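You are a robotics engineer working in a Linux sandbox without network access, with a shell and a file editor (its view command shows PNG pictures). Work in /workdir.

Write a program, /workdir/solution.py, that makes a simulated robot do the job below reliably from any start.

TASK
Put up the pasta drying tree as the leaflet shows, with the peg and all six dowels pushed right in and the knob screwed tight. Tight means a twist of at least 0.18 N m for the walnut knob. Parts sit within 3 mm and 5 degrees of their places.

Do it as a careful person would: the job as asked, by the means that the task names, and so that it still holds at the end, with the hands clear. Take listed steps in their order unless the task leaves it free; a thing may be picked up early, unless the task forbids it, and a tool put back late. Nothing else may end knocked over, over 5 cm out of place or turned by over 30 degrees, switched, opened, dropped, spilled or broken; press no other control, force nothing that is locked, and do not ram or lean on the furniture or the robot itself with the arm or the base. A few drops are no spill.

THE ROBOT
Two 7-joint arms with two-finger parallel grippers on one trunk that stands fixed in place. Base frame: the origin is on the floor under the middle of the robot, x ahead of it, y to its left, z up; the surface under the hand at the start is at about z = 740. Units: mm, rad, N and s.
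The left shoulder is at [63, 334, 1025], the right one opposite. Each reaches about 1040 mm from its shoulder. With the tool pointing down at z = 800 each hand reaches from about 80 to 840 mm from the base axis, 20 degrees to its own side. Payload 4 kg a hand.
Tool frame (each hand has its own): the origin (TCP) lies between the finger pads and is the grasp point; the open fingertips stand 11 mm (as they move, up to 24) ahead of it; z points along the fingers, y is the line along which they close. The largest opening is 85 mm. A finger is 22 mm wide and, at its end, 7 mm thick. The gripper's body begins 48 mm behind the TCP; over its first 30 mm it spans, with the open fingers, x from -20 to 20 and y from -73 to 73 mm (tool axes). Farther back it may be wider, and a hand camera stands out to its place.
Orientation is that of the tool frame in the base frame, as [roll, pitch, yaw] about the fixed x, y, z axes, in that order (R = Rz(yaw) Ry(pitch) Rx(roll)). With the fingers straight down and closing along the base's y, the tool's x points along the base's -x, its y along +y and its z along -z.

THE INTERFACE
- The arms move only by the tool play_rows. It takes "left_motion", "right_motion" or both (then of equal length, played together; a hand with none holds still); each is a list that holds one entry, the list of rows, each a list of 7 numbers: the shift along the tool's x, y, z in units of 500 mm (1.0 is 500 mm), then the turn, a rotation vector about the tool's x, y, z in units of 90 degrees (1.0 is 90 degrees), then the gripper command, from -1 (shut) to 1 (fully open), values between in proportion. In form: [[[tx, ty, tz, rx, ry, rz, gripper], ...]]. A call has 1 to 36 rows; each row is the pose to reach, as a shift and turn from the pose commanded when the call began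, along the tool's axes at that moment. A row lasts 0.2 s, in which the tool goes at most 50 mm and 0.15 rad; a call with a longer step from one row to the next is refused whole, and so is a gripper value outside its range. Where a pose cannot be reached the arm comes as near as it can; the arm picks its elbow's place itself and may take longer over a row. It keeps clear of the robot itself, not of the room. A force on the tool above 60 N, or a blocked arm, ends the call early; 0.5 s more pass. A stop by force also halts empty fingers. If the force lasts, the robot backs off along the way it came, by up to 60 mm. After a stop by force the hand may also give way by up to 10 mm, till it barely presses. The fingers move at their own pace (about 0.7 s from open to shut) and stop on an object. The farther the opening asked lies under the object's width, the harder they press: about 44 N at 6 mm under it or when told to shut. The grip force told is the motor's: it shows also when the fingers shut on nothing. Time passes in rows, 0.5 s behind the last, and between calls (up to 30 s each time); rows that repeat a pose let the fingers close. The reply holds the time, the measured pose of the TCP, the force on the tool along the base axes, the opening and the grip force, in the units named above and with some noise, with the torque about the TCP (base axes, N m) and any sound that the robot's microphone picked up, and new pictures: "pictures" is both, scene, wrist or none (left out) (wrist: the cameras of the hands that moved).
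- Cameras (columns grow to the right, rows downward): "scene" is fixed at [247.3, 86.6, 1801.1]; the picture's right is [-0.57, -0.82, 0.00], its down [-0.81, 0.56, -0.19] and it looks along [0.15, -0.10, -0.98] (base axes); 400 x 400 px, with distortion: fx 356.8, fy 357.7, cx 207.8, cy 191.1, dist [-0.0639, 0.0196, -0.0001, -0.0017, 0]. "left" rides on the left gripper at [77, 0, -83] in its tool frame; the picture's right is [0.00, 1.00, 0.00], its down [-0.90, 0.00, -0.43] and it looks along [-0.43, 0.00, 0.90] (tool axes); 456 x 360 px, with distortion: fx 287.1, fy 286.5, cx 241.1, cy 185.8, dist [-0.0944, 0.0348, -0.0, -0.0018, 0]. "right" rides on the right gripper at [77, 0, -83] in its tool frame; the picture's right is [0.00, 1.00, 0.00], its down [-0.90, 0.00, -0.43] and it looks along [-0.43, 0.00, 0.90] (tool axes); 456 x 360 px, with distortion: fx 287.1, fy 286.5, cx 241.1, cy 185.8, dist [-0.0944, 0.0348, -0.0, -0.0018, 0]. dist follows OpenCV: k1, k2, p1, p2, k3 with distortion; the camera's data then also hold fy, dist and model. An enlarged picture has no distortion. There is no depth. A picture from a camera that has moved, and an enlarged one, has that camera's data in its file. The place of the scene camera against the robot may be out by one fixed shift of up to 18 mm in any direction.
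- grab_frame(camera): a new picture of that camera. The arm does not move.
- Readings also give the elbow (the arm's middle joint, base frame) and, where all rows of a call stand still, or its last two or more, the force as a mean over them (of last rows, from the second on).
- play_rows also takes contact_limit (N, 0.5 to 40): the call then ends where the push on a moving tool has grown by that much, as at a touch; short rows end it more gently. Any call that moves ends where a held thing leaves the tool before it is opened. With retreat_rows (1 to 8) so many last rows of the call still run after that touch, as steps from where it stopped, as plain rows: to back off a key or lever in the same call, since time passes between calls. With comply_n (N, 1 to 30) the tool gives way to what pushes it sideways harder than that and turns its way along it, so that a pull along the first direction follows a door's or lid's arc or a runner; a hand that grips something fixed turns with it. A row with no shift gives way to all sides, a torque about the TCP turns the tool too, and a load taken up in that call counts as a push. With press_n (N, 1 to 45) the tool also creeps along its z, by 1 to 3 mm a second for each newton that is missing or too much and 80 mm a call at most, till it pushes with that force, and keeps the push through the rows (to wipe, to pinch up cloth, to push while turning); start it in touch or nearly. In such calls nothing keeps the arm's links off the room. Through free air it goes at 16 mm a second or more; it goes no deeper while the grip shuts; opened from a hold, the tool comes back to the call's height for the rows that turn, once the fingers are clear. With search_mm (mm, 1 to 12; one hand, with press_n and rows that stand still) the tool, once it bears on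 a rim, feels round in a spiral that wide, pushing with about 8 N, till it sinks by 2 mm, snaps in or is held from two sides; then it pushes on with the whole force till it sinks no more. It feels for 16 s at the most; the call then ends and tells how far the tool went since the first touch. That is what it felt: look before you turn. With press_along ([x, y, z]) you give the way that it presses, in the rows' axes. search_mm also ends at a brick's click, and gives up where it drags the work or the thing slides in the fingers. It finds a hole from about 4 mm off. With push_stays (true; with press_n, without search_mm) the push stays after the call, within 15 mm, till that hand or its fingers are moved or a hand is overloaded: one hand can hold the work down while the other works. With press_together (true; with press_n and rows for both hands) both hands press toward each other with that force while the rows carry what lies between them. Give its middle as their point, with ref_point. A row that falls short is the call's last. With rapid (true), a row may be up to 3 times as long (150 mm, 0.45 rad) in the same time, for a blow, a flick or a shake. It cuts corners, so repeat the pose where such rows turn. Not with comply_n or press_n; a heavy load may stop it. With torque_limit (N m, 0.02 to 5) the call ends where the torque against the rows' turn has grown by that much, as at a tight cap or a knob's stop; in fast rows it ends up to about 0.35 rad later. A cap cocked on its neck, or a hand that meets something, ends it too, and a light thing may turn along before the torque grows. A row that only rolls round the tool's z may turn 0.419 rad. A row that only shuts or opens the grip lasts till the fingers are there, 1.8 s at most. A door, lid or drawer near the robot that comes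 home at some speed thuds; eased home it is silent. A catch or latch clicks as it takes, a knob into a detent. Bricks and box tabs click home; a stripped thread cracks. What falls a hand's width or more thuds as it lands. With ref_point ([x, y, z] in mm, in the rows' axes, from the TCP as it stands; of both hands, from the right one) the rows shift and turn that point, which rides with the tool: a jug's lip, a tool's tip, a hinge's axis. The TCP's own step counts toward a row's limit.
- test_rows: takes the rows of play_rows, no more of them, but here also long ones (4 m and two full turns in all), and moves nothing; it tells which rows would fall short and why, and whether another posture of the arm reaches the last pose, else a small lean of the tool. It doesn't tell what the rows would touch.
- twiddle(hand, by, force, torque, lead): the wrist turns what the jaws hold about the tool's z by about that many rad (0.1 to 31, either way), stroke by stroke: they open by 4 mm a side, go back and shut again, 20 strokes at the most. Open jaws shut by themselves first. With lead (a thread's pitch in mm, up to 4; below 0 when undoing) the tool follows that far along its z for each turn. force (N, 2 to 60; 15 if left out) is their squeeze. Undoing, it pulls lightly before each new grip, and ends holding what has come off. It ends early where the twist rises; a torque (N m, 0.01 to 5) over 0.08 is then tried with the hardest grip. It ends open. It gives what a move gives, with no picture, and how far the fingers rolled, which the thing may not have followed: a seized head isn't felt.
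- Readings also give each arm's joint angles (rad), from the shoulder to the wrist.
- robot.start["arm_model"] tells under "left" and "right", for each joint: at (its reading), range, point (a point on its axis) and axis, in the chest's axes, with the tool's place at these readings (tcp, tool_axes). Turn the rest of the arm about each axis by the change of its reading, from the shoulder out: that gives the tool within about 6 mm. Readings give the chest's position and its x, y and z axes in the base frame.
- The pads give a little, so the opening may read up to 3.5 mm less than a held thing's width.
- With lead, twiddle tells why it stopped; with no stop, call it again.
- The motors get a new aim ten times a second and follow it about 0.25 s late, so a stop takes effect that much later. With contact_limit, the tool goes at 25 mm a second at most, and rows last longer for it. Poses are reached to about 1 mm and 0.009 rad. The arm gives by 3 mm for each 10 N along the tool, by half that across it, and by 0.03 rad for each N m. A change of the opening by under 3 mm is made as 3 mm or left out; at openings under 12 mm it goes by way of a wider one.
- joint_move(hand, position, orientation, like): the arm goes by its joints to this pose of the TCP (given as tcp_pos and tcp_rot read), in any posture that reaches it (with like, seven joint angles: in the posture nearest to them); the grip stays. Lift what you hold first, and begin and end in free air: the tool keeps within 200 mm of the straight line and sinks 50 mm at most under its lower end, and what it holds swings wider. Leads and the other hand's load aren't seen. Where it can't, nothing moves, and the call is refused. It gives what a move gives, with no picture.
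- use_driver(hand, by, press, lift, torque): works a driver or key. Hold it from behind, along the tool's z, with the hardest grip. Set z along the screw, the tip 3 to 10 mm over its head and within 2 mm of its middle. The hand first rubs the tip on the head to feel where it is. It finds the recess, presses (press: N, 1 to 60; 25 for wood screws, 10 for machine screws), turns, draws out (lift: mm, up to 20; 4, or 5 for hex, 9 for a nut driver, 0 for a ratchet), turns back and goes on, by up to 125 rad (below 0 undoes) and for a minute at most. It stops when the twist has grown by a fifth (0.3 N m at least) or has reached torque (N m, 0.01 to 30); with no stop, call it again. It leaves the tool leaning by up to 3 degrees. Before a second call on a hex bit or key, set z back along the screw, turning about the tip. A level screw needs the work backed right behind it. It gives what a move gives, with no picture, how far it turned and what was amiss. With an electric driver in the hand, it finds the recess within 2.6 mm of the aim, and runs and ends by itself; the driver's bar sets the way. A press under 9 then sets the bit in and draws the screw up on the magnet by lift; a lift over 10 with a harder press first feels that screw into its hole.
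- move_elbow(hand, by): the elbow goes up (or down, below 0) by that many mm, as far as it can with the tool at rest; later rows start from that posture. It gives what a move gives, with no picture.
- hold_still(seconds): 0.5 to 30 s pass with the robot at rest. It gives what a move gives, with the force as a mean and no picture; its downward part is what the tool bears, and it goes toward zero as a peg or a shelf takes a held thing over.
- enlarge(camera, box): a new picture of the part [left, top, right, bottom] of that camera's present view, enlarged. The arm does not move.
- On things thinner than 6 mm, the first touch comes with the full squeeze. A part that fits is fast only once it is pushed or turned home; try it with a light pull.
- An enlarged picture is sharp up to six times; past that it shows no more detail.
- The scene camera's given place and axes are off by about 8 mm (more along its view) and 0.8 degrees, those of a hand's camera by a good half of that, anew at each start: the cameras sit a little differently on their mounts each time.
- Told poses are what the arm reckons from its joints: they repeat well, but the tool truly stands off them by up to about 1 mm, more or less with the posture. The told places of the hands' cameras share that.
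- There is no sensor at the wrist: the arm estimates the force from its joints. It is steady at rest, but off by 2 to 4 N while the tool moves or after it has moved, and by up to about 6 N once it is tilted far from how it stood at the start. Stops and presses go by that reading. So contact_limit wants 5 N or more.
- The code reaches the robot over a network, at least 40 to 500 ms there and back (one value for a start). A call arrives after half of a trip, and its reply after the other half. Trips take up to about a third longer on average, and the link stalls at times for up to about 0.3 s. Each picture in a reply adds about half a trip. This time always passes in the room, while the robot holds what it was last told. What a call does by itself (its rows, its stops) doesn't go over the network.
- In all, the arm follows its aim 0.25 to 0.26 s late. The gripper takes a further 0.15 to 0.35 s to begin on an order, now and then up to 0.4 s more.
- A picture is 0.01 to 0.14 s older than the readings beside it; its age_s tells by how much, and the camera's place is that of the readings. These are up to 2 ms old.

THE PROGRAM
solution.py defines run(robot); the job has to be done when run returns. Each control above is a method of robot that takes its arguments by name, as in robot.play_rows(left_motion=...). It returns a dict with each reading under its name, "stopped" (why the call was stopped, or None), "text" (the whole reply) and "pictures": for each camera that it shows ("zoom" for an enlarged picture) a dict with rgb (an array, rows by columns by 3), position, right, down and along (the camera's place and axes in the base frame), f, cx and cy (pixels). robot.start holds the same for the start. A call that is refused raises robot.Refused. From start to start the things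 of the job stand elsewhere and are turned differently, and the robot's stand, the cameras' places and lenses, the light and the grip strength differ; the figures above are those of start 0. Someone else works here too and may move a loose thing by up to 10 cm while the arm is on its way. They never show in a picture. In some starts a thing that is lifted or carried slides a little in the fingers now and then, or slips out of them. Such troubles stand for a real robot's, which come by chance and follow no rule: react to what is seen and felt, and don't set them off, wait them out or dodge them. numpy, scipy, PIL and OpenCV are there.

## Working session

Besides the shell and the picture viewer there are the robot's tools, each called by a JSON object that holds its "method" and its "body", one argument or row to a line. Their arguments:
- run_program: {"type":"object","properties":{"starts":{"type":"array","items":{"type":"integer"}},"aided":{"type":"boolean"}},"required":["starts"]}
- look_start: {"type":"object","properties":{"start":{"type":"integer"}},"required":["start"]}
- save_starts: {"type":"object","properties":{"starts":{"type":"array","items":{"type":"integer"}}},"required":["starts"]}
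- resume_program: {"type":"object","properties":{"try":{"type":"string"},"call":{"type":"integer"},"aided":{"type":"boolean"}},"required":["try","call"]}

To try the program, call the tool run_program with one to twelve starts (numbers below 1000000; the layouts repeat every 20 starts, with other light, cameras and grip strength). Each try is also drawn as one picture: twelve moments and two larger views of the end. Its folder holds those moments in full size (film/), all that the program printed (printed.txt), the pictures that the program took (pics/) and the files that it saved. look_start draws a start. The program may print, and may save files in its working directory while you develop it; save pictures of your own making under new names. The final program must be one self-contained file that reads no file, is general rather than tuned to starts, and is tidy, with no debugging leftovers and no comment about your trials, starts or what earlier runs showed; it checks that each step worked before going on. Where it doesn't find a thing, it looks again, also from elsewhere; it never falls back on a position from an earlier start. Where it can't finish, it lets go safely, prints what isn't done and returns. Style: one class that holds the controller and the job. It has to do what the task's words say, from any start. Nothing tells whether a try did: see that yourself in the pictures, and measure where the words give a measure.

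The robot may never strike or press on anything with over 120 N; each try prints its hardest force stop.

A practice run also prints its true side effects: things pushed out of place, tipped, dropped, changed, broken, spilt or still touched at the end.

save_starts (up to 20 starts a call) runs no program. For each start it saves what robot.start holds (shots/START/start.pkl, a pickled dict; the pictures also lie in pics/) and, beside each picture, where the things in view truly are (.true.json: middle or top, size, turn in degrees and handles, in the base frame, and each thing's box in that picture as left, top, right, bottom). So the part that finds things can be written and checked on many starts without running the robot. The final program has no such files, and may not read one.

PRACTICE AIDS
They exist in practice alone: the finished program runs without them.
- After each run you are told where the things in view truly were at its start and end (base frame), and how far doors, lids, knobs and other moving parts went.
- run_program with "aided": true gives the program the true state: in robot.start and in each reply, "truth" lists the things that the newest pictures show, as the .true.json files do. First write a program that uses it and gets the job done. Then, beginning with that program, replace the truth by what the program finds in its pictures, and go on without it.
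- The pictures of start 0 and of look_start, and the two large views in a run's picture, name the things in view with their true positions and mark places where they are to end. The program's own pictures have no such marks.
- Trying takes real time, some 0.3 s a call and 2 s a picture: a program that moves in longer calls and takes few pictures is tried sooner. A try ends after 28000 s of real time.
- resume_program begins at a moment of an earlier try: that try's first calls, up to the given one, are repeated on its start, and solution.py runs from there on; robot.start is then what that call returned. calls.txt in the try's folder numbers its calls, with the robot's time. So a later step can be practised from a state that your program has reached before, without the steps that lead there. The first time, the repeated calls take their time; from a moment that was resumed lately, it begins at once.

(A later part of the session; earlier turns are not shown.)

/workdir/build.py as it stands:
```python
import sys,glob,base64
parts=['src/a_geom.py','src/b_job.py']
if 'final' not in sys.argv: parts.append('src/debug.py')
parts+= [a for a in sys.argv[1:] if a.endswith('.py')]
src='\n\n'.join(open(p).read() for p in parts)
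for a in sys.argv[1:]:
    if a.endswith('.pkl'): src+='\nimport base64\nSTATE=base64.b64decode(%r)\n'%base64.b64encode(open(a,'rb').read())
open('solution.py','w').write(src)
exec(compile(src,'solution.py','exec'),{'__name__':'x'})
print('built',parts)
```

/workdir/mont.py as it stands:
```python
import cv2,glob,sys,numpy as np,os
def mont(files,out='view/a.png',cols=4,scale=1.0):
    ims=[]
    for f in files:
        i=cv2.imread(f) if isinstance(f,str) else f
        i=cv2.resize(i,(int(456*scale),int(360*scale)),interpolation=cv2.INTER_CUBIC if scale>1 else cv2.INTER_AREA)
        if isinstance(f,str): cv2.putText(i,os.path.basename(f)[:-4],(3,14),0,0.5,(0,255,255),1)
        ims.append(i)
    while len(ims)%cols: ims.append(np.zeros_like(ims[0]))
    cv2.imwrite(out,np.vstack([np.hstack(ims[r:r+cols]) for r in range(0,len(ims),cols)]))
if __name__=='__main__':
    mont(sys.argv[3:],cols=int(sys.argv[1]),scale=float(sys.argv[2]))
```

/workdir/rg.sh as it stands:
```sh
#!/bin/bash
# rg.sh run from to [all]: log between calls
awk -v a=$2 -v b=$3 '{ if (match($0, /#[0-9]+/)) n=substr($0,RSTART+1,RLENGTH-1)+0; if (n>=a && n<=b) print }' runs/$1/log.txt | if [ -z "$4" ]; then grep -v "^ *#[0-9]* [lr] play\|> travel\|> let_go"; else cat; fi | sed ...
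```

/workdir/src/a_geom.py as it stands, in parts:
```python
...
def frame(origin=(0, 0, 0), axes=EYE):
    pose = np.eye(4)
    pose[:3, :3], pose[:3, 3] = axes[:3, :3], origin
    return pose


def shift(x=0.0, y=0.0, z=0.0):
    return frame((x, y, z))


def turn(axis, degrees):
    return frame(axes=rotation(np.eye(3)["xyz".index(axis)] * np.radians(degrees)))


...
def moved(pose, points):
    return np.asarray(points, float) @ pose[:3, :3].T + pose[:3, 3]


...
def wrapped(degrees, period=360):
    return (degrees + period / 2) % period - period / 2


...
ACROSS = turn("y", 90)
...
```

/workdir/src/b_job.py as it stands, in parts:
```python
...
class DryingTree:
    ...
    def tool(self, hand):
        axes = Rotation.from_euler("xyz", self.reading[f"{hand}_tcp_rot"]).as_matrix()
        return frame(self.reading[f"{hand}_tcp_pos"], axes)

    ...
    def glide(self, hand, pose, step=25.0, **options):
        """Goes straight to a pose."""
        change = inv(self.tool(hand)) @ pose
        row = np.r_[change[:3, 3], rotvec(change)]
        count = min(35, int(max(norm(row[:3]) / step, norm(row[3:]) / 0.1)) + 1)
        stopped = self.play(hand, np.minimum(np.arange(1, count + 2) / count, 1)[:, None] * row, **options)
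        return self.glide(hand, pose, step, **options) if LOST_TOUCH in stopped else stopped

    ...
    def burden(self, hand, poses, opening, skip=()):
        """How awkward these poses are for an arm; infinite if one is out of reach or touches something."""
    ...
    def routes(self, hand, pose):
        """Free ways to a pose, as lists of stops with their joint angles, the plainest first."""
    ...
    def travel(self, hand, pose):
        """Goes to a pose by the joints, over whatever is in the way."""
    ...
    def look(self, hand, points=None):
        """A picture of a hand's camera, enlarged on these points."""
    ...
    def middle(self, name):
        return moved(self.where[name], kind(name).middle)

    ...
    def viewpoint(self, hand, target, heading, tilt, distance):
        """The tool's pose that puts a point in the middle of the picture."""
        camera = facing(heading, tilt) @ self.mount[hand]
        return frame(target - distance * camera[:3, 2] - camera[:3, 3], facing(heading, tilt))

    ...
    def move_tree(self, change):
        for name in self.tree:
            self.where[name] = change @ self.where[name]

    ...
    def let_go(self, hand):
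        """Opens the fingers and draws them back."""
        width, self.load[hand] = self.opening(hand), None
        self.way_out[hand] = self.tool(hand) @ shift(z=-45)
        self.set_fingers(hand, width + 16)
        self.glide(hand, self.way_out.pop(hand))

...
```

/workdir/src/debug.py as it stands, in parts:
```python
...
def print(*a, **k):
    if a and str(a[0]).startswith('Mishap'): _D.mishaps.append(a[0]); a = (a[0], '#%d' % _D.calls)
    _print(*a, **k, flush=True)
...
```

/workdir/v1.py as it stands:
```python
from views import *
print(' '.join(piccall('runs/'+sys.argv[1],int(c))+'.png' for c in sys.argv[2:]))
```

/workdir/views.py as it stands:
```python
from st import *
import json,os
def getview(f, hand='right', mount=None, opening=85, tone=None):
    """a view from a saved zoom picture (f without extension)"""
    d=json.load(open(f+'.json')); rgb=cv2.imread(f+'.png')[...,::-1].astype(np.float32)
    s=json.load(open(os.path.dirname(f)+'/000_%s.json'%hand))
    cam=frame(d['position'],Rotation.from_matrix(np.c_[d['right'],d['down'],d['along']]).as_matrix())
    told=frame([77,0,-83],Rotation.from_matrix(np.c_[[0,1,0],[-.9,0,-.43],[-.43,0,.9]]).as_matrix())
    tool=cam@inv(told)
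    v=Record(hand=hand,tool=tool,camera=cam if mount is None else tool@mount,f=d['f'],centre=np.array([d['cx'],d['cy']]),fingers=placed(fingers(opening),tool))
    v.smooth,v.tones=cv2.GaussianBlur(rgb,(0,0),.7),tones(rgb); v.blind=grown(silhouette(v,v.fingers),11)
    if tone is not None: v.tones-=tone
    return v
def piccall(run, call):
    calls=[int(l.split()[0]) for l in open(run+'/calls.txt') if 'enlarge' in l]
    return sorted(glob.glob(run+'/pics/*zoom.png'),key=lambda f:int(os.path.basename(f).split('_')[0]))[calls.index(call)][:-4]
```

```bash
cd /workdir && W=170 ./rg.sh 034_start24 335 358 all | grep -v "> travel"; echo; W=170 ./rg.sh 034_start22 110 168 | grep -v "> travel"
```

```text
#337 l play [462.7, 190.3, 978.1] F[-0.7, 0.6, 1.4] T[0.17, -0.18, -0.27] op 0.0/28 {'contact_limit': 6.0} TOUCH
#338 l play [464.3, 190.1, 981.4] F[-3.2, 7.1, 0.1] T[0.13, -0.32, -0.41] op 0.0/28 {'press_n': 7.0, 'press_together': 1.0, 'ref_point': [0.0, 0.0, 0.0]}
squeeze 7 span 248.3 L [464.3 190.1 981.4] R [532.2 -48.7 979.6] FL [-3.2  7.1  0.1] FR [ 2.  -6.6 -0.6]
depth dowel 4 6.9
> squeeze_in(.., 6.8574199798491975, 21, 45) #338
#339 l play [466.0, 189.3, 980.0] F[-8.0, 20.9, 0.9] T[0.4, -0.24, -0.27] op 0.0/28 {'press_n': 21.0, 'press_together': 1.0, 'ref_point': [0.0, 0.0, 0.0]}
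squeeze 21 span 247.2 L [466.  189.3 980. ] R [533.5 -48.5 979.4] FL [-8.  20.9  0.9] FR [  4.1 -19.4   1.6]
#340 l play [465.7, 187.5, 981.4] F[-9.0, 25.4, 0.1] T[0.08, -0.17, -0.24] op 0.0/28 {'press_n': 25.0, 'press_together': 1.0, 'ref_point': [0.0, 0.0, 0.0]}
squeeze 25 span 245.4 L [465.7 187.5 981.4] R [533.2 -48.4 979.5] FL [-9.  25.4  0.1] FR [  5.3 -22.5   1.7]
#341 l play [466.1, 183.4, 981.4] F[-7.9, 26.1, 0.9] T[-0.03, 0.03, -0.34] op 0.0/28 {'press_n': 29.0, 'press_together': 1.0, 'ref_point': [0.0, 0.0, 0.0]}
squeeze 29 span 239.7 L [466.1 183.4 981.4] R [532.5 -46.9 979.8] FL [-7.9 26.1  0.9] FR [  6.8 -25.2   2.8]
#342 l play [466.5, 181.3, 981.4] F[-8.4, 28.3, 1.7] T[0.29, -0.01, -0.38] op 0.0/28 {'press_n': 29.0, 'press_together': 1.0, 'ref_point': [0.0, 0.0, 0.0]}
squeeze 29 span 236.3 L [466.5 181.3 981.4] R [532.2 -45.7 980.3] FL [-8.4 28.3  1.7] FR [  7.5 -26.8   2.5]
#343 l play [468.0, 178.9, 981.4] F[-8.9, 28.3, 1.6] T[0.28, -0.18, -0.26] op 0.0/27 {'press_n': 33.0, 'press_together': 1.0, 'ref_point': [0.0, 0.0, 0.0]}
squeeze 33 span 230.2 L [468.  178.9 981.4] R [530.6 -42.6 977. ] FL [-8.9 28.3  1.6] FR [  8.1 -27.    0.1]
#344 l play [468.7, 178.4, 980.6] F[-11.5, 37.4, 2.2] T[0.45, -0.13, -0.14] op 0.0/28 {'press_n': 37.0, 'press_together': 1.0, 'ref_point': [0.0, 0.0, 0.0]}
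squeeze 37 span 230.1 L [468.7 178.4 980.6] R [531.  -43.1 976.9] FL [-11.5  37.4   2.2] FR [  9.1 -33.2   0. ]
#345 l play [465.6, 181.8, 981.7] F[-1.6, -0.4, 1.6] T[0.06, -0.39, -0.32] op 0.0/31 {'press_n': 1.0, 'press_together': 1.0, 'ref_point': [0.0, 0.0, 0.0]}
squeeze 1 span 232.0 L [465.6 181.8 981.7] R [529.7 -41.2 978.2] FL [-1.6 -0.4  1.6] FR [ 2.9 -3.  -1.1]
#346 l play [461.1, 196.4, 981.9] F[-0.2, -1.2, 1.8] T[0.26, -0.41, -0.35] op 0.0/31 
#347 l play [461.4, 196.2, 981.9] F[-0.1, -1.2, 1.9] T[0.26, -0.39, -0.35] op 25.9/0 
fit #351 head True score 0.75 at [516.4   5.5 969.7] moved [ 0.9 -0.6  0.4] rot [-0.   0.   0.3]
fit #351 dowel 4 True score 0.93 at [492.   86.7 969.6] moved [  2.9 -12.    1.6] rot [1.1 0.3 0.7]
depth dowel 4 19.2
#352 l play [448.9, 237.7, 1059.1] F[-0.6, -0.5, 1.5] T[0.12, -0.19, -0.16] op 25.9/0 
#353 r play [532.8, -55.1, 1035.1] F[0.3, 0.3, -17.9] T[-0.68, -0.1, -0.15] op 14.4/0 
> fit_dowel() #353
> turn_tree([29. -0. 13.]) #353
#354 r play [532.3, -54.4, 1035.9] F[0.9, 0.1, -1.1] T[0.12, 0.01, -0.04] op 85.1/0 
fit #358 head False score 0.19 at [516.4   5.5 969.7] moved [0. 0. 0.] rot [-0. -0.  0.]
!! the head is not where it was
Mishap: the head is not where it was. #358
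> take_stock() #358
> free_hands() #358

fit #115 head True score 0.16 at [ 200.9 -187.7  752.9] moved [ 3.2 -1.5 -0.1] rot [ -0.   -0.  -50.3]
fit #115 head False score 0.20 at [ 200.9 -187.7  752.9] moved [0. 0. 0.] rot [0. 0. 0.]
> search(right, .., ..) #115
seen #120 {'head': [203.0, -185.0, 753.0]}
> study(right, ..) #120
fit #124 head True score 0.19 at [ 199.5 -185.1  752.8] moved [-3.1 -0.1 -0.2] rot [ 0.  0. 87.]
fit #124 head False score 0.20 at [ 199.5 -185.1  752.8] moved [0. 0. 0.] rot [0. 0. 0.]
> search(right, .., ..) #124
seen #128 {'head': [204.0, -198.0, 753.0]}
> study(right, ..) #128
fit #132 head True score 0.16 at [ 201.1 -198.6  753. ] moved [-2.8 -0.2  0. ] rot [  0.   -0.  -16.7]
fit #132 head False score 0.19 at [ 201.1 -198.6  753. ] moved [0. 0. 0.] rot [-0.  0. -0.]
> search(right, .., ..) #132
seen #136 {'head': [203.0, -196.0, 753.0]}
> study(right, ..) #136
fit #140 head True score 0.19 at [ 199.5 -194.1  752.8] moved [-3.8  1.7 -0.2] rot [  0.   -0.  -90.9]
fit #140 head False score 0.19 at [ 199.5 -194.1  752.8] moved [0. 0. 0.] rot [-0. -0. -0.]
> search(right, .., ..) #140
seen #144 {'head': [203.0, -186.0, 753.0]}
> study(right, ..) #144
fit #148 head True score 0.16 at [ 202.4 -186.7  753. ] moved [-0.6 -0.9  0. ] rot [ 0. -0. 17.]
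fit #148 head False score 0.19 at [ 202.4 -186.7  753. ] moved [0. 0. 0.] rot [ 0. -0. -0.]
> search(right, .., ..) #148
seen #152 {'head': [203.0, -194.0, 753.0]}
> study(right, ..) #152
fit #156 head True score 0.15 at [ 200.6 -190.5  752.9] moved [-2.8  3.5 -0.1] rot [-0.  -0.   4.3]
fit #156 head False score 0.21 at [ 200.6 -190.5  752.9] moved [0. 0. 0.] rot [ 0. -0. -0.]
> search(right, .., ..) #156
seen #160 {'head': [204.0, -198.0, 753.0]}
> study(right, ..) #160
fit #164 head True score 0.19 at [ 199.7 -198.1  752.8] moved [-4.5 -0.2 -0.2] rot [-0.  -0.  84.9]
fit #164 head False score 0.20 at [ 199.7 -198.1  752.8] moved [0. 0. 0.] rot [0. 0. 0.]
> search(right, .., ..) #164
seen #168 {'head': [204.0, -185.0, 753.0]}
> study(right, ..) #168
!! the head could not be taken
Mishap: the head could not be taken. #168
> take_stock() #168
> free_hands() #168
```

```bash
cd /workdir && python3 mont.py 2 1.5 $(python3 v1.py 034_start24 351 358) $(python3 v1.py 034_start22 16 120); W=170 ./rg.sh 034_start24 285 336 all | grep " r play\|squeeze\|fit #"
```

```text
#285 r play [516.0, 5.9, 995.5] F[-0.6, -0.9, 1.7] T[0.09, -0.09, -0.06] op 58.0/38 
#286 r play [516.2, 5.6, 995.5] F[0.0, -1.7, 1.0] T[0.27, -0.03, -0.26] op 58.0/38 
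#287 r play [516.1, 5.6, 995.5] F[0.0, -1.7, 1.2] T[0.26, -0.01, -0.26] op 74.3/0 
#288 r play [516.1, 5.2, 1040.7] F[0.0, -2.2, 0.2] T[0.45, 0.09, -0.43] op 74.3/0 
#289 r play [516.2, 5.1, 1040.3] F[0.0, -2.2, 0.2] T[0.44, 0.08, -0.44] op 85.1/0 
fit #293 head True score 0.82 at [516.1   5.7 969.2] moved [ 0.1 -0.3 -0.1] rot [ 0.3 -0.1  0.1]
#294 r play [531.3, -50.7, 1034.1] F[2.9, 0.4, 0.8] T[-0.03, 0.26, 0.3] op 15.1/0 
#295 r play [530.9, -50.5, 1007.0] F[1.1, 0.8, -0.3] T[0.2, 0.05, 0.04] op 15.1/0 
#296 r play [530.6, -47.7, 979.4] F[1.3, -1.3, -0.4] T[0.14, 0.12, 0.23] op 15.1/0 {'contact_limit': 6.0}
fit #300 dowel 4 True score 0.96 at [539.8 274.2 760.9] moved [-2.3 -1.2 -0. ] rot [-0.   0.   0.1]
fit #300 dowel 4 True score 0.96 at [539.7 274.2 760.9] moved [-0. -0. -0.] rot [-0.  0.  0.]
fit #304 dowel 4 True score 0.89 at [539.6 274.2 760.9] moved [-0.2  0.   0. ] rot [-0.   0.   0.1]
fit #315 dowel 4 True score 0.93 at [487.4 115.4 969.2] moved [-0.4  1.1 -2.9] rot [ 1.5  0.4 -0.2]
fit #315 head True score 0.82 at [515.4   5.9 969.2] moved [-0.7  0.2 -0. ] rot [-0.2 -0.1 -0. ]
squeeze 7 span 182.3 L [484.  128.6 983.1] R [531.6 -47.4 979.2] FL [-2.4  6.8  3. ] FR [ 2.5 -7.   0.5]
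> squeeze_in(.., 7.432247691024301, 14, 22.439999999999998) #318
squeeze 14 span 182.1 L [485.1 128.3 982.7] R [532.1 -47.6 979.5] FL [-4.8 12.8  2.6] FR [  3.3 -12.7   1.5]
squeeze 18 span 181.8 L [484.8 128.1 982.5] R [532.2 -47.4 979.6] FL [-5.6 17.1  1. ] FR [  3.7 -17.7   2.2]
squeeze 22 span 181.5 L [484.9 127.4 982.8] R [532.4 -47.8 979.5] FL [-7.  21.8  1.6] FR [  4.5 -21.3   2.6]
squeeze 22 span 181.4 L [484.7 127.3 982.7] R [531.9 -47.9 979.5] FL [-7.4 22.3  1.4] FR [  5.5 -22.1   4.5]
squeeze 1 span 182.2 L [482.7 129.  982.5] R [530.7 -46.8 979.7] FL [-0.8  1.3 -0.6] FR [-0.1 -1.1 -0.4]
fit #327 head True score 0.78 at [515.5   6.1 969.2] moved [0.2 0.2 0. ] rot [-0. -0.  1.]
fit #327 dowel 4 True score 0.93 at [488.8  99.6 968.8] moved [-3.4 11.7 -0.4] rot [-0.3 -0.1 -0. ]
fit #333 dowel 4 True score 0.96 at [488.7  99.5 967.5] moved [-0.  -0.1 -1.2] rot [-0.9 -0.3 -0. ]
```

View /workdir/view/a.png

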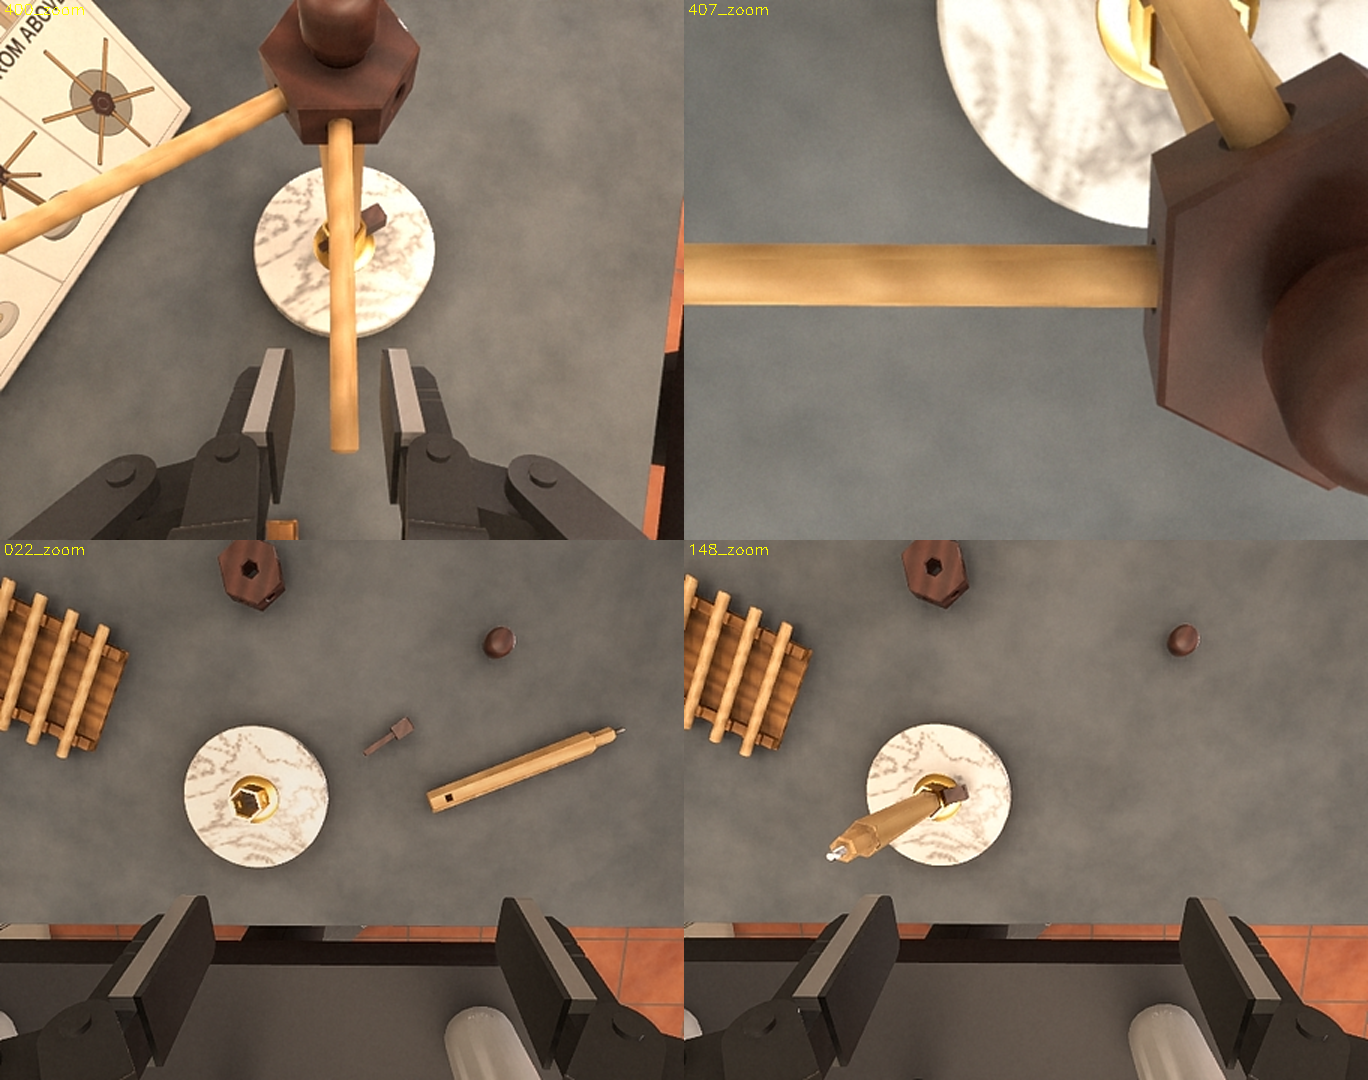

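```bash
cd /workdir && W=170 ./rg.sh 034_start25 452 467 all | grep -v "> travel\|^#.*press_tog"; echo; W=170 ./rg.sh 034_start31 218 234 all | grep -v "> travel\|^#.*press_tog"; grep -h "blocked" runs/034_*/log.txt | grep "^ *#" | cut -c1-200
```

```text
fit #452 dowel 3 True score 0.95 at [492.2  94.  966.8] moved [ 0.1  0.1 -1.1] rot [-1.2 -0.3  0. ]
#453 l play [434.4, 134.8, 1017.1] F[2.2, -0.1, -1.3] T[-0.09, 0.15, -0.1] op 0.0/31 
#456 l play [467.5, 184.4, 976.5] F[1.3, 0.1, -0.1] T[0.21, 0.32, -0.02] op 0.0/29 {'contact_limit': 6.0} TOUCH
squeeze 7 span 247.7 L [467.2 183.5 981.2] R [534.8 -54.8 978.7] FL [-1.7  7.3 -1.1] FR [ 1.3 -5.9  3.8]
depth dowel 3 7.5
> squeeze_in(.., 7.454258250432787, 21, 45) #457
squeeze 21 span 246.8 L [468.3 182.4 979.4] R [535.9 -55.  978.8] FL [-7.1 21.1 -0.3] FR [  2.9 -19.1   4.9]
squeeze 25 span 244.3 L [469.  180.7 980.9] R [536.  -54.2 979. ] FL [-7.2 24.  -0.1] FR [  4.2 -22.4   4.8]
squeeze 25 span 242.1 L [468.5 178.9 982.1] R [535.5 -53.7 979.1] FL [-7.1 24.3 -0.1] FR [  5.3 -23.    4.6]
squeeze 29 span 241.0 L [469.2 178.1 980.1] R [535.3 -53.7 979. ] FL [-7.9 27.4  0.4] FR [  6.8 -27.9   6.8]
squeeze 33 span 238.6 L [470.  176.2 981.6] R [535.4 -53.3 979. ] FL [-8.6 31.3  0.3] FR [  7.3 -32.    7.6]
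squeeze 37 span 237.0 L [470.9 175.  980.8] R [535.1 -53.1 978.9] FL [-9.4 34.9  0. ] FR [  8.2 -36.3   8.1]
squeeze 41 span 235.5 L [470.9 173.4 981.4] R [534.8 -53.3 978.9] FL [-9.7 39.1  0.4] FR [  9.  -39.4  10.6]
squeeze 45 span 234.2 L [470.4 170.8 980.1] R [534.2 -54.5 975.9] FL [-9.7 40.5  0.3] FR [  9.6 -39.7  14.5]
!! the hands were stopped: the arm was blocked; the commanded pose is now the measured one
Mishap: the hands were stopped: the arm was blocked; the commanded pose is now the measured one. #466
> take_stock() #466
> free_hands() #466
#467 r play [534.8, -54.0, 976.1] F[0.4, 0.5, 3.8] T[-0.56, -0.08, 0.13] op 26.8/0  stops so far: 1

#218 l play [415.0, 92.3, 1020.0] F[1.8, -1.3, -0.9] T[0.29, -0.02, -0.08] op 25.5/0 
fit #220 dowel 6 True score 0.93 at [472.   51.7 968.6] moved [-0.2  0.   0. ] rot [-0.5 -0.1 -0.1]
#221 l play [415.2, 92.2, 1020.0] F[1.8, -1.3, -0.9] T[0.29, -0.02, -0.09] op 0.0/27 
#224 l play [445.0, 142.6, 980.2] F[2.9, -0.5, -2.7] T[-0.09, 0.09, -0.23] op 0.0/24 {'contact_limit': 6.0} TOUCH
squeeze 7 span 243.5 L [445.3 141.5 980.8] R [516.1 -91.5 978.6] FL [-0.4  7.2 -3. ] FR [ 2.5 -6.9  0.7]
depth dowel 6 11.8
> squeeze_in(.., 11.83935398906037, 21, 45) #225
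squeeze 21 span 240.1 L [448.  138.7 979.5] R [517.2 -91.2 978.8] FL [-6.2 20.1 -3. ] FR [  4.2 -19.4   1.8]
squeeze 21 span 239.7 L [446.1 137.9 980.9] R [516.7 -91.2 978.8] FL [-4.7 20.  -3. ] FR [  5.1 -20.5   2. ]
squeeze 25 span 239.1 L [447.1 137.6 980.9] R [516.3 -91.3 979. ] FL [-5.4 24.  -2.9] FR [  6.3 -24.8   2.5]
squeeze 29 span 238.4 L [447.2 136.4 980.7] R [516.8 -91.6 979. ] FL [-5.1 28.3 -1.6] FR [  7.4 -28.1   5. ]
squeeze 33 span 236.7 L [447.7 135.1 980.3] R [516.6 -91.4 979. ] FL [-6.1 31.2 -2.5] FR [  7.8 -31.1   5.3]
squeeze 37 span 232.5 L [447.  132.1 980.3] R [512.8 -90.9 975.8] FL [-10.2  31.6  -1. ] FR [  7.  -29.9   3.6]
squeeze 41 span 231.2 L [448.9 129.  980. ] R [516.1 -92.2 975.5] FL [-14.3  40.1  -0.7] FR [  6.2 -40.6  11.8]
!! the hands were stopped: the arm was blocked; the commanded pose is now the measured one
Mishap: the hands were stopped: the arm was blocked; the commanded pose is now the measured one. #233
> take_stock() #233
> free_hands() #233
#234 r play [517.9, -94.6, 976.2] F[1.5, -4.2, 0.1] T[0.16, -0.2, 0.05] op 30.7/0  stops so far: 1
        #466 l play [472.9, 173.0, 978.8] F[-0.3, 2.0, 1.1] T[0.07, 0.01, 0.0] op 0.0/29 {'press_n': 45.0, 'press_together': 1.0, 'ref_point': [0.0, 0.0, 0.0]} stops so far: 1 stopped in row 6 (right 
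        #64 r play [691.6, -57.6, 809.4] F[-1.0, -0.1, 1.6] T[-0.09, -0.22, -0.01] op 30.8/40  stops so far: 1 stopped in row 3 (right hand): the arm was blocked; the commanded pose is now the measure
        #233 l play [448.6, 128.9, 979.7] F[0.2, 3.7, -1.3] T[0.26, 0.22, -0.2] op 0.0/24 {'press_n': 45.0, 'press_together': 1.0, 'ref_point': [0.0, 0.0, 0.0]} stops so far: 1 stopped in row 6 (right
```

```bash
cd /workdir && W=150 ./rg.sh 034_start22 362 446 | grep -v "> \|fit #.*head" | sed 's/squeeze/sq/'
```

```text
!! refused it found no way there; nothing moved
#363 l join [480.0, 173.3, 924.4] F[0.5, 2.1, 1.8] T[-0.12, 0.39, -0.24] op 10.0/36 {'like': [-1.4, 0.32, -1.99, 2.18, -0.19, 0.64, 0.87], 'got': [-0.
!! refused it found no way there; nothing moved
#363 l join [480.0, 173.3, 924.4] F[0.5, 2.1, 1.8] T[-0.12, 0.39, -0.24] op 10.0/36 {'like': [-1.01, 0.42, -1.62, 2.23, -0.86, 0.09, 1.3], 'got': [-0.
fit #370 dowel 4 True score 0.94 at [348.6  55.4 969.8] moved [-0.5  0.2  0.5] rot [-0.2 -0.1 -0.1]
sq 7 span 183.1 L [345.4  70.5 982.7] R [ 397.5 -105.   979. ] FL [-2.8  8.1  2.3] FR [-1.3 -6.5  1.2]
depth dowel 4 7.5
sq 14 span 182.8 L [345.9  70.1 981.9] R [ 397.9 -105.1  979.1] FL [-4.2 15.7  2.3] FR [ -0.4 -13.4   2. ]
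sq 18 span 182.5 L [345.3  69.6 981.9] R [ 397.8 -105.2  979.2] FL [-3.9 19.1  2.5] FR [  0.4 -17.1   2.3]
sq 22 span 182.2 L [345.8  69.3 981.7] R [ 398.  -105.3  979.2] FL [-4.8 22.5  1.7] FR [  0.9 -20.    2.7]
sq 1 span 182.7 L [344.9  70.7 982.7] R [ 396.6 -104.5  979.4] FL [-1.   3.3 -2.1] FR [-2.4 -1.6  0.3]
fit #381 dowel 4 True score 0.93 at [351.6  41.3 969. ] moved [-3.6 11.2 -0.6] rot [-0.4 -0.1  0. ]
depth dowel 4 7.2
fit #387 dowel 4 True score 0.93 at [351.4  41.2 968. ] moved [-0.1 -0.  -1. ] rot [-0.8 -0.3  0.1]
sq 7 span 248.8 L [321.9 132.  981.7] R [ 397.7 -105.   979.6] FL [-1.9  8.3  1.1] FR [-1.3 -7.   0.3]
depth dowel 4 7.2
sq 21 span 247.8 L [321.5 130.4 979.9] R [ 399.1 -104.9  979.6] FL [-7.7 21.8  2. ] FR [  0.9 -19.8   1.6]
sq 25 span 247.2 L [322.  129.9 980.9] R [ 398.8 -105.1  979.6] FL [-10.1  26.    1. ] FR [  2.4 -23.2   1.5]
sq 29 span 242.6 L [323.3 127.3 981.6] R [ 398.  -103.5  980. ] FL [-9.8 28.8  1.5] FR [  3.8 -26.4   1.8]
sq 29 span 242.5 L [323.2 127.5 981.5] R [ 397.6 -103.3  980. ] FL [-10.1  29.3   1.4] FR [  4.  -27.3   4. ]
sq 33 span 238.8 L [325.1 125.3 982. ] R [ 396.9 -102.4  980. ] FL [-11.2  32.4   2.5] FR [  5.4 -31.4   4.8]
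sq 33 span 238.5 L [324.2 125.1 981.5] R [ 397.5 -101.9  980.2] FL [-10.9  32.4   3.5] FR [  5.1 -31.9   7.1]
sq 37 span 238.0 L [324.2 124.3 981.3] R [ 396.6 -102.4  979.5] FL [-12.6  39.5   3.9] FR [  5.2 -37.6   7.3]
sq 1 span 239.6 L [323.4 126.7 982.7] R [ 394.7 -102.   979.2] FL [-0.7  2.5  2.6] FR [-1.6 -1.4  0.4]
fit #406 dowel 4 True score 0.90 at [351.2  33.9 969.4] moved [ 1.4 -9.6  1.5] rot [1.2 0.4 1.7]
depth dowel 4 16.8
fit #412 dowel 4 True score 0.96 at [351.3  34.  969.2] moved [ 0.   0.1 -0.2] rot [-0.5 -0.2 -0.1]
sq 7 span 239.3 L [319.8 123.9 981.8] R [ 395.6 -103.1  979.1] FL [-1.1  7.9  1.7] FR [-0.3 -6.7  0.6]
depth dowel 4 16.7
sq 21 span 238.5 L [321.2 122.4 980.4] R [ 396.7 -103.8  979.1] FL [-7.8 23.7  3.6] FR [  2.8 -20.6   1.8]
sq 25 span 238.1 L [320.5 122.2 980.8] R [ 396.5 -103.4  979. ] FL [-9.9 25.6  2.9] FR [  2.8 -23.    1.8]
sq 1 span 239.6 L [320.  124.9 982.3] R [ 394.3 -102.9  978.8] FL [-1.5  1.   2. ] FR [-1.6 -0.1 -1.3]
fit #426 dowel 4 True score 0.88 at [352.4  32.4 969.4] moved [-0.4 -0.4  0.2] rot [0.5 0.2 0.4]
depth dowel 4 17.0
fit #432 dowel 4 True score 0.95 at [352.2  31.9 968.7] moved [-0.2 -0.5 -0.7] rot [-0.5 -0.1 -0.2]
sq 7 span 239.0 L [320.3 122.7 981.2] R [ 395.8 -104.1  978.8] FL [-2.4  9.   2.4] FR [-0.4 -6.1  0.2]
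depth dowel 4 17.3
sq 21 span 238.6 L [321.4 121.8 980.8] R [ 396.9 -104.5  978.9] FL [-7.7 21.7  2.8] FR [  2.  -18.1   2. ]
sq 25 span 237.9 L [321.  121.3 980. ] R [ 396.3 -104.4  979.1] FL [-8.  26.1  3.5] FR [  2.  -23.4   2.3]
sq 1 span 239.3 L [320.3 123.4 982.6] R [ 394.8 -104.   978.6] FL [-1.4  2.4  2.3] FR [-1.3 -1.1  0.4]
fit #446 dowel 4 True score 0.89 at [352.2  31.6 969.4] moved [0.1 0.3 0.8] rot [0.6 0.2 0.3]
depth dowel 4 17.0
!! the dowel 4 does not go right in
Mishap: the dowel 4 does not go right in. #446
```

```bash
cd /workdir && cat > fd.py <<'E'
import re,sys,glob
for f in sorted(glob.glob(sys.argv[1]+'/log.txt')):
    out=[]; prev=''
    for l in open(f):
        t=l.strip()
        if t.startswith('> start_dowel'): out.append('|')
        if t.startswith('depth dowel') and prev.startswith('fit') and 'dowel' in prev: out.append(t.split()[-1])
        if t.startswith('squeeze ') and int(t.split()[1])>7: mx=t.split()[1]
        if t.startswith('squeeze 1 '): out.append('F'+mx)
        if t.startswith('Mishap'): out.append('!')
        prev=t
    print(f.split('/')[1][9:],' '.join(out))
E
python3 fd.py 'runs/034_*'; W=150 ./rg.sh 034_start31 375 460 | grep -v "> \|fit #.*head" | sed 's/squeeze/sq/' | tail -42
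```

```text
20 | F21 7.3 F33 19.2 | F21 19.6 | F21 19.4 | F21 7.2 F33 19.3 | F21 19.3 | F21 19.8
21 ! | F22 19.3 | F23 7.9 F37 19.5 | F23 8.9 7.5 6.9 F33 19.7 | F22 7.6 F33 18.9 | F22 19.6 | F23 19.1
22 ! | F21 7.2 F33 19.7 | F22 7.2 F37 16.8 F25 17.0 F25 17.0 ! 16.9 F29 18.4 | F22 7.5 F37 19.7 | F21 19.6 | F22 19.5 | F22 19.7
23 | F20 19.0 | F20 18.7 F21 19.0 | F20 18.9 | F20 18.8 | F20 7.3 F41 19.3 | F20 7.5 F37 18.7
24 | F23 18.8 F25 18.8 | F22 6.8 F37 19.2 ! | F23 8.0 F21 6.5 F37 18.9 | F23 19.1 | F22 19.3 | F23 7.0 F33 19.6
25 ! | F22 19.0 | F23 7.7 6.1 F41 18.6 | F23 7.6 ! 19.1 | F23 19.2 | F23 19.5 | F22 19.1
26 | F24 19.5 | F24 13.4 F45 19.8 | F24 15.5 F29 19.8 | F24 19.5 | F22 19.1 | F24 19.7
27 | F18 18.8 | F21 10.7 F29 19.4 | F21 19.3 | F21 19.0 | F21 7.4 F33 19.6 | F18 19.6
28 ! | F19 19.6 | F18 19.7 | F19 19.3 | F18 19.6 | F19 7.2 F37 19.1 | F19 19.1
29 ! | F21 19.1 | F14 8.5 ! 20.5 | F21 19.2 | F21 7.7 F29 19.0 | F21 6.8 F33 19.8 | F21 19.0
30 | F23 19.7 | F23 19.6 | F23 19.5 | F22 19.4 | F23 19.3 | F23 20.1
31 | F20 11.9 ! 19.8 | F20 13.4 F29 19.0 | F20 7.4 6.2 6.2 5.0 ! 6.1 6.3 F33 20.0 | F18 19.2 | F20 19.1 | F18 19.3
fit #386 dowel 3 True score 0.96 at [518.3 209.5 761.1] moved [ 0.2  0.  -0.3] rot [-0.  0. -0.]
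fit #386 dowel 3 True score 0.97 at [518.3 209.5 761. ] moved [ 0.  -0.  -0.2] rot [-0.  0. -0.]
fit #390 dowel 3 True score 0.92 at [518.5 209.7 761. ] moved [0.3 0.1 0.1] rot [ 0.  -0.  -0.1]
!! refused it found no way there; nothing moved
#394 l join [493.4, 194.9, 854.2] F[0.3, -1.6, -1.0] T[0.05, -0.16, 0.16] op 10.0/34 {'like': [-0.81, 0.22, -1.11, 1.78, -0.49, 0.94, 1.27], 'got': [0
fit #400 dowel 3 True score 0.91 at [471.3  65.9 970.7] moved [-1.4 -0.4  0.3] rot [-0.1 -0.  -0.5]
sq 7 span 181.0 L [468.1  78.  982.2] R [519.1 -95.7 979.4] FL [-2.8  6.  -2.5] FR [ 1.9 -7.4  1.7]
depth dowel 3 9.9
sq 14 span 180.5 L [469.   77.5 982. ] R [520.3 -95.6 979.3] FL [-5.  13.6 -0.5] FR [  2.1 -13.7   2.6]
sq 18 span 180.6 L [468.8  77.3 981.2] R [519.8 -96.  979.3] FL [-5.5 17.5 -1.5] FR [  3.9 -16.3   2.7]
sq 20 span 179.8 L [469.   76.5 981.4] R [519.6 -96.  979.5] FL [-6.  19.7 -1.7] FR [  4.4 -20.1   3.2]
sq 20 span 179.9 L [468.3  76.7 982. ] R [519.2 -95.8 979.5] FL [-4.8 19.8 -1.7] FR [  4.4 -19.5   2.6]
sq 1 span 180.8 L [468.   78.2 981.3] R [518.8 -95.3 979.5] FL [-0.2 -0.4 -4.4] FR [ 0.5 -1.6  0.1]
fit #412 dowel 3 True score 0.89 at [475.   53.8 968.4] moved [-2.8 11.3 -0.7] rot [-0.5 -0.2 -0.7]
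depth dowel 3 7.4
fit #418 dowel 3 True score 0.96 at [474.7  53.8 966.4] moved [-0.3  0.  -2. ] rot [-1.7 -0.5 -0.1]
fit #428 dowel 3 True score 0.92 at [474.6  54.  969.2] moved [0.6 1.3 2.8] rot [ 2.4  0.7 -0.5]
depth dowel 3 6.2
fit #434 dowel 3 True score 0.96 at [474.7  54.  970.1] moved [ 0.1 -0.   0.9] rot [0.8 0.3 0.1]
fit #444 dowel 3 True score 0.88 at [475.2  54.5 969.5] moved [ 0.3  0.1 -0.5] rot [-0.4 -0.1 -0.4]
depth dowel 3 6.2
fit #450 dowel 3 True score 0.95 at [475.2  53.9 973.9] moved [ 0.  -0.6  4.4] rot [3.2 1.  0.1]
fit #460 dowel 3 True score 0.79 at [475.1  55.2 969.7] moved [-0.3  1.8 -4. ] rot [-2.9 -0.9 -0.2]
depth dowel 3 5.0
!! the dowel 3 does not go right in
Mishap: the dowel 3 does not go right in. #460
```

```bash
cd /workdir && W=150 ./rg.sh 034_start31 412 460 all | grep -v "> \|fit #.*head" | sed 's/squeeze/sq/' | head -42;  python3 mont.py 3 0.5 runs/034_start31/o{412,418,428,434,450,460}.jpg
```

```text
fit #412 dowel 3 True score 0.89 at [475.   53.8 968.4] moved [-2.8 11.3 -0.7] rot [-0.5 -0.2 -0.7]
depth dowel 3 7.4
#413 l play [503.2, 117.9, 1016.0] F[-0.2, -0.7, -3.3] T[-0.16, -0.38, 0.02] op 25.5/0  stops so far: 1
#416 l play [416.2, 92.8, 1015.7] F[3.2, -1.8, -2.0] T[0.05, -0.08, -0.32] op 25.5/0  stops so far: 1
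fit #418 dowel 3 True score 0.96 at [474.7  53.8 966.4] moved [-0.3  0.  -2. ] rot [-1.7 -0.5 -0.1]
#419 l play [416.4, 92.9, 1015.8] F[3.3, -1.8, -2.1] T[0.05, -0.08, -0.34] op 0.0/28  stops so far: 1
#422 l play [447.9, 137.6, 975.8] F[0.2, 1.8, -2.5] T[0.03, 0.02, 0.01] op 0.0/24 {'contact_limit': 6.0} stops so far: 1
#423 l play [443.7, 150.5, 975.9] F[-0.5, -0.5, -0.7] T[0.2, -0.28, 0.05] op 0.0/28  stops so far: 1
#424 l play [443.8, 150.5, 975.9] F[-0.3, -0.6, -0.7] T[0.2, -0.25, 0.03] op 25.9/0  stops so far: 1
fit #428 dowel 3 True score 0.92 at [474.6  54.  969.2] moved [0.6 1.3 2.8] rot [ 2.4  0.7 -0.5]
depth dowel 3 6.2
#429 l play [500.8, 119.4, 1019.6] F[1.0, -1.4, -2.6] T[-0.16, -0.19, -0.1] op 25.9/0  stops so far: 1
#432 l play [414.3, 91.2, 1020.5] F[1.6, -0.7, -2.5] T[-0.02, -0.09, -0.24] op 25.9/0  stops so far: 1
fit #434 dowel 3 True score 0.96 at [474.7  54.  970.1] moved [ 0.1 -0.   0.9] rot [0.8 0.3 0.1]
#435 l play [414.5, 91.2, 1020.5] F[1.6, -0.8, -2.6] T[-0.02, -0.1, -0.24] op 0.0/27  stops so far: 1
#438 l play [449.0, 137.9, 983.6] F[0.0, 0.8, -3.2] T[0.17, -0.18, -0.02] op 0.0/24 {'contact_limit': 6.0} stops so far: 1
#439 l play [444.3, 151.5, 984.1] F[2.0, -0.3, -2.5] T[0.13, -0.16, -0.22] op 0.0/28  stops so far: 1
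#440 l play [444.4, 151.5, 984.1] F[1.9, -0.9, -2.9] T[0.03, -0.15, -0.25] op 25.9/0  stops so far: 1
fit #444 dowel 3 True score 0.88 at [475.2  54.5 969.5] moved [ 0.3  0.1 -0.5] rot [-0.4 -0.1 -0.4]
depth dowel 3 6.2
#445 l play [499.5, 118.4, 1020.1] F[1.9, -2.0, -1.9] T[0.17, 0.04, -0.15] op 25.9/0  stops so far: 1
#448 l play [414.5, 89.5, 1020.0] F[2.4, -1.2, -1.8] T[0.14, -0.08, -0.12] op 25.9/0  stops so far: 1
fit #450 dowel 3 True score 0.95 at [475.2  53.9 973.9] moved [ 0.  -0.6  4.4] rot [3.2 1.  0.1]
#451 l play [414.8, 89.5, 1020.0] F[2.5, -1.3, -1.7] T[0.15, -0.08, -0.12] op 0.0/27  stops so far: 1
#454 l play [449.9, 138.3, 991.5] F[2.6, 0.6, -2.5] T[-0.1, 0.14, -0.22] op 0.0/23 {'contact_limit': 6.0} stops so far: 1
#455 l play [444.9, 151.9, 991.6] F[1.7, -2.9, -1.6] T[0.31, 0.03, -0.01] op 0.0/28  stops so far: 1
#456 l play [444.9, 151.8, 991.6] F[1.9, -2.8, -1.7] T[0.29, 0.03, -0.01] op 25.9/0  stops so far: 1
fit #460 dowel 3 True score 0.79 at [475.1  55.2 969.7] moved [-0.3  1.8 -4. ] rot [-2.9 -0.9 -0.2]
depth dowel 3 5.0
!! the dowel 3 does not go right in
Mishap: the dowel 3 does not go right in. #460
```

View /workdir/view/a.png

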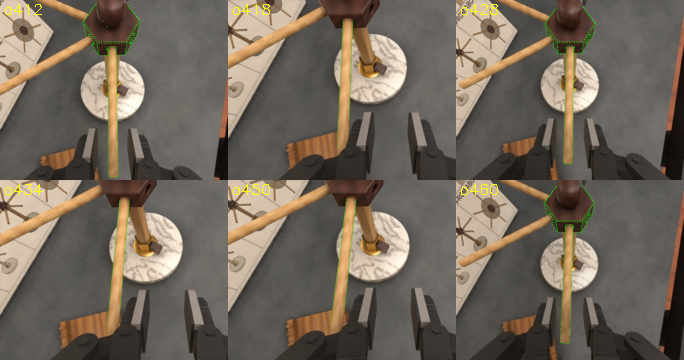

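```bash
cd /workdir && ls runs/034_start31 | grep state; sed -n 420,424p runs/034_start31/calls.txt | cut -c1-150; cat > e11.py <<'E'
def experiment(j):
    c=j.middle('foot'); j.move_tree(frame(c)@turn('z',-60)@frame(-c))
    j.asked={'left':0,'right':15}
    j.where['dowel 3']=frame((474.7,53.8,966.4))@turn('z',-74)@ACROSS; j.tree.append('dowel 3')
    j.let_go('right'); j.glide('right',shift(z=80)@j.tool('right'))
    way=turn('z',-74)[:3,0]
    j.glide('left',frame(11*way)@j.tool('left'),step=2)
    tip=moved(j.tool('left'),[0,0,25]); print('left',j.tool('left'),tip)
    P=[(j.burden('right',[p],31),h,t,p) for h in (0,10,16,25,35,50,170,180,196) for t in (65,55,45) for d in (200,260) for p in [j.viewpoint('right',tip,h,t,d)]]
    P=sorted([p for p in P if p[0]<np.inf],key=lambda p:p[0]+abs(wrapped(p[1]-16,180))/10+(65-p[2])/10); print([p[:3] for p in P])
    for _,h,t,p in P:
        if next(j.routes('right',p),None): break
    print(h,t); j.travel('right',p)
    for k in range(4):
        v=j.look('right',tip+30*np.vstack([np.eye(3),-np.eye(3)]))
        j.glide('left',frame(3*way)@j.tool('left'),step=1)
E
python3 build.py e11.py $(ls runs/034_start31/state_3[5-9]*fit_dowel.pkl | tail -1)
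```

```text
state_020_fit_foot.pkl
state_034_set_foot.pkl
state_052_fit_post.pkl
state_074_fit_peg.pkl
state_118_fit_head.pkl
state_139_fit_knob.pkl
state_166_fit_dowel.pkl
state_279_fit_dowel.pkl
state_290_fit_dowel.pkl
state_363_fit_dowel.pkl
state_495_fit_dowel.pkl
state_545_fit_dowel.pkl
state_591_fit_dowel.pkl
state_640_fit_dowel.pkl
state_691_end.pkl
420 1149.0 s joint_move
421 1150.3 s joint_move
422 1153.9 s play_rows
423 1155.0 s play_rows
424 1156.4 s play_rows
built ['src/a_geom.py', 'src/b_job.py', 'src/debug.py', 'e11.py']
```

{"method": "resume_program", "body": {
  "try": "034_start31",
  "call": 421,
  "aided": true
}}

```text
start 31: the program ran to its end; ended at 1177 s after 17 calls; force stops 0; side effects: gk tree arm3 is still touched; picture: runs/035_start31/film.png
truly, at the start (base frame, mm): marble foot middle [500.0, -39.0, 773.0], turned 36.0 degrees; beech post middle [517.0, -282.0, 751.0], turned -13.0 degrees; walnut peg middle [315.0, -171.0, 748.0], turned 131.0 degrees; walnut head middle [420.0, -463.0, 753.0], turned -82.0 degrees; beech dowel middle [464.0, 297.0, 761.0], turned 32.0 degrees; beech dowel middle [482.0, 268.0, 761.0], turned 32.0 degrees; beech dowel middle [500.0, 239.0, 761.0], turned 32.0 degrees; beech dowel middle [518.0, 210.0, 761.0], turned 32.0 degrees; beech dowel middle [536.0, 181.0, 761.0], turned 32.0 degrees; beech dowel middle [554.0, 152.0, 761.0], turned 32.0 degrees; walnut knob middle [365.0, -317.0, 754.0], turned -31.0 degrees; dowel rest middle [509.0, 224.0, 750.0], turned -58.0 degrees; leaflet middle [829.0, 36.0, 873.0], turned -94.0 degrees
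truly, at the end (base frame, mm): marble foot middle [503.0, -40.0, 773.0], turned -102.0 degrees; beech post middle [504.0, -42.0, 880.0], turned 78.0 degrees; walnut peg middle [496.0, -39.0, 787.0], turned -102.0 degrees; walnut head middle [505.0, -44.0, 969.0], turned 18.0 degrees; beech dowel middle [464.0, 297.0, 761.0], turned 32.0 degrees; beech dowel middle [482.0, 268.0, 761.0], turned 32.0 degrees; beech dowel middle [500.0, 239.0, 761.0], turned 32.0 degrees; beech dowel middle [476.0, 49.0, 967.0], turned -73.0 degrees; beech dowel middle [561.0, 20.0, 969.0], turned -131.0 degrees; beech dowel middle [588.0, -61.0, 965.0], turned 169.0 degrees; walnut knob middle [506.0, -45.0, 997.0], turned -176.0 degrees; dowel rest middle [509.0, 224.0, 750.0], turned -58.0 degrees; leaflet middle [829.0, 36.0, 873.0], turned -94.0 degrees
calls 380 t 1176.8 tree ['foot', 'post', 'peg', 'head', 'knob', 'dowel 6', 'dowel 1', 'dowel 3']
```

```bash
cd /workdir && cut -c1-150 runs/035_start31/log.txt | tail -22; python3 mont.py 2 1.3 $(ls runs/035_start31/pics/*zoom.png | tail -4)
```

```text
> let_go(right) #363
  #364 r play [517.9, -93.6, 979.1] F[-0.7, 0.9, 1.2] T[-0.08, -0.15, -0.08] op 31.1/0  stops so far: 1
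  #365 r play [529.3, -132.6, 1066.1] F[1.8, 1.3, 0.5] T[-0.07, 0.09, 0.15] op 31.1/0  stops so far: 1
#366 r play [528.9, -131.5, 1146.3] F[1.0, 0.8, 0.5] T[0.03, -0.01, 0.19] op 31.1/0  stops so far: 1
#367 l play [443.7, 151.9, 975.6] F[1.0, -0.7, -2.9] T[-0.08, -0.15, -0.02] op 0.0/28  stops so far: 1
left [[  0.25  -0.95   0.17 443.7 ]
 [ -0.78  -0.3   -0.54 151.9 ]
 [  0.57  -0.    -0.82 975.6 ]
 [  0.     0.     0.     1.  ]] [448.06 138.28 955.09]
[(np.float64(0.26508469527272244), 16, 45), (np.float64(0.28784814121399593), 16, 45), (np.float64(0.19684139134206635), 10, 45), (np.float64(0.136618
16 45
> travel(right, [ 321.1   98.7 1036.8]) #367
#371 l play [445.2, 148.4, 975.5] F[1.6, -0.4, -2.1] T[0.0, -0.12, -0.23] op 0.0/27  stops so far: 1
#374 l play [445.6, 145.3, 975.8] F[0.4, -0.8, -3.4] T[0.0, -0.19, -0.14] op 0.0/27  stops so far: 1
#377 l play [446.2, 142.8, 975.8] F[1.5, 0.8, -3.7] T[-0.13, -0.02, -0.28] op 0.0/24  stops so far: 1
#380 l play [447.0, 141.6, 976.0] F[0.5, 3.1, -2.1] T[-0.05, -0.03, -0.24] op 0.0/24  stops so far: 1
```

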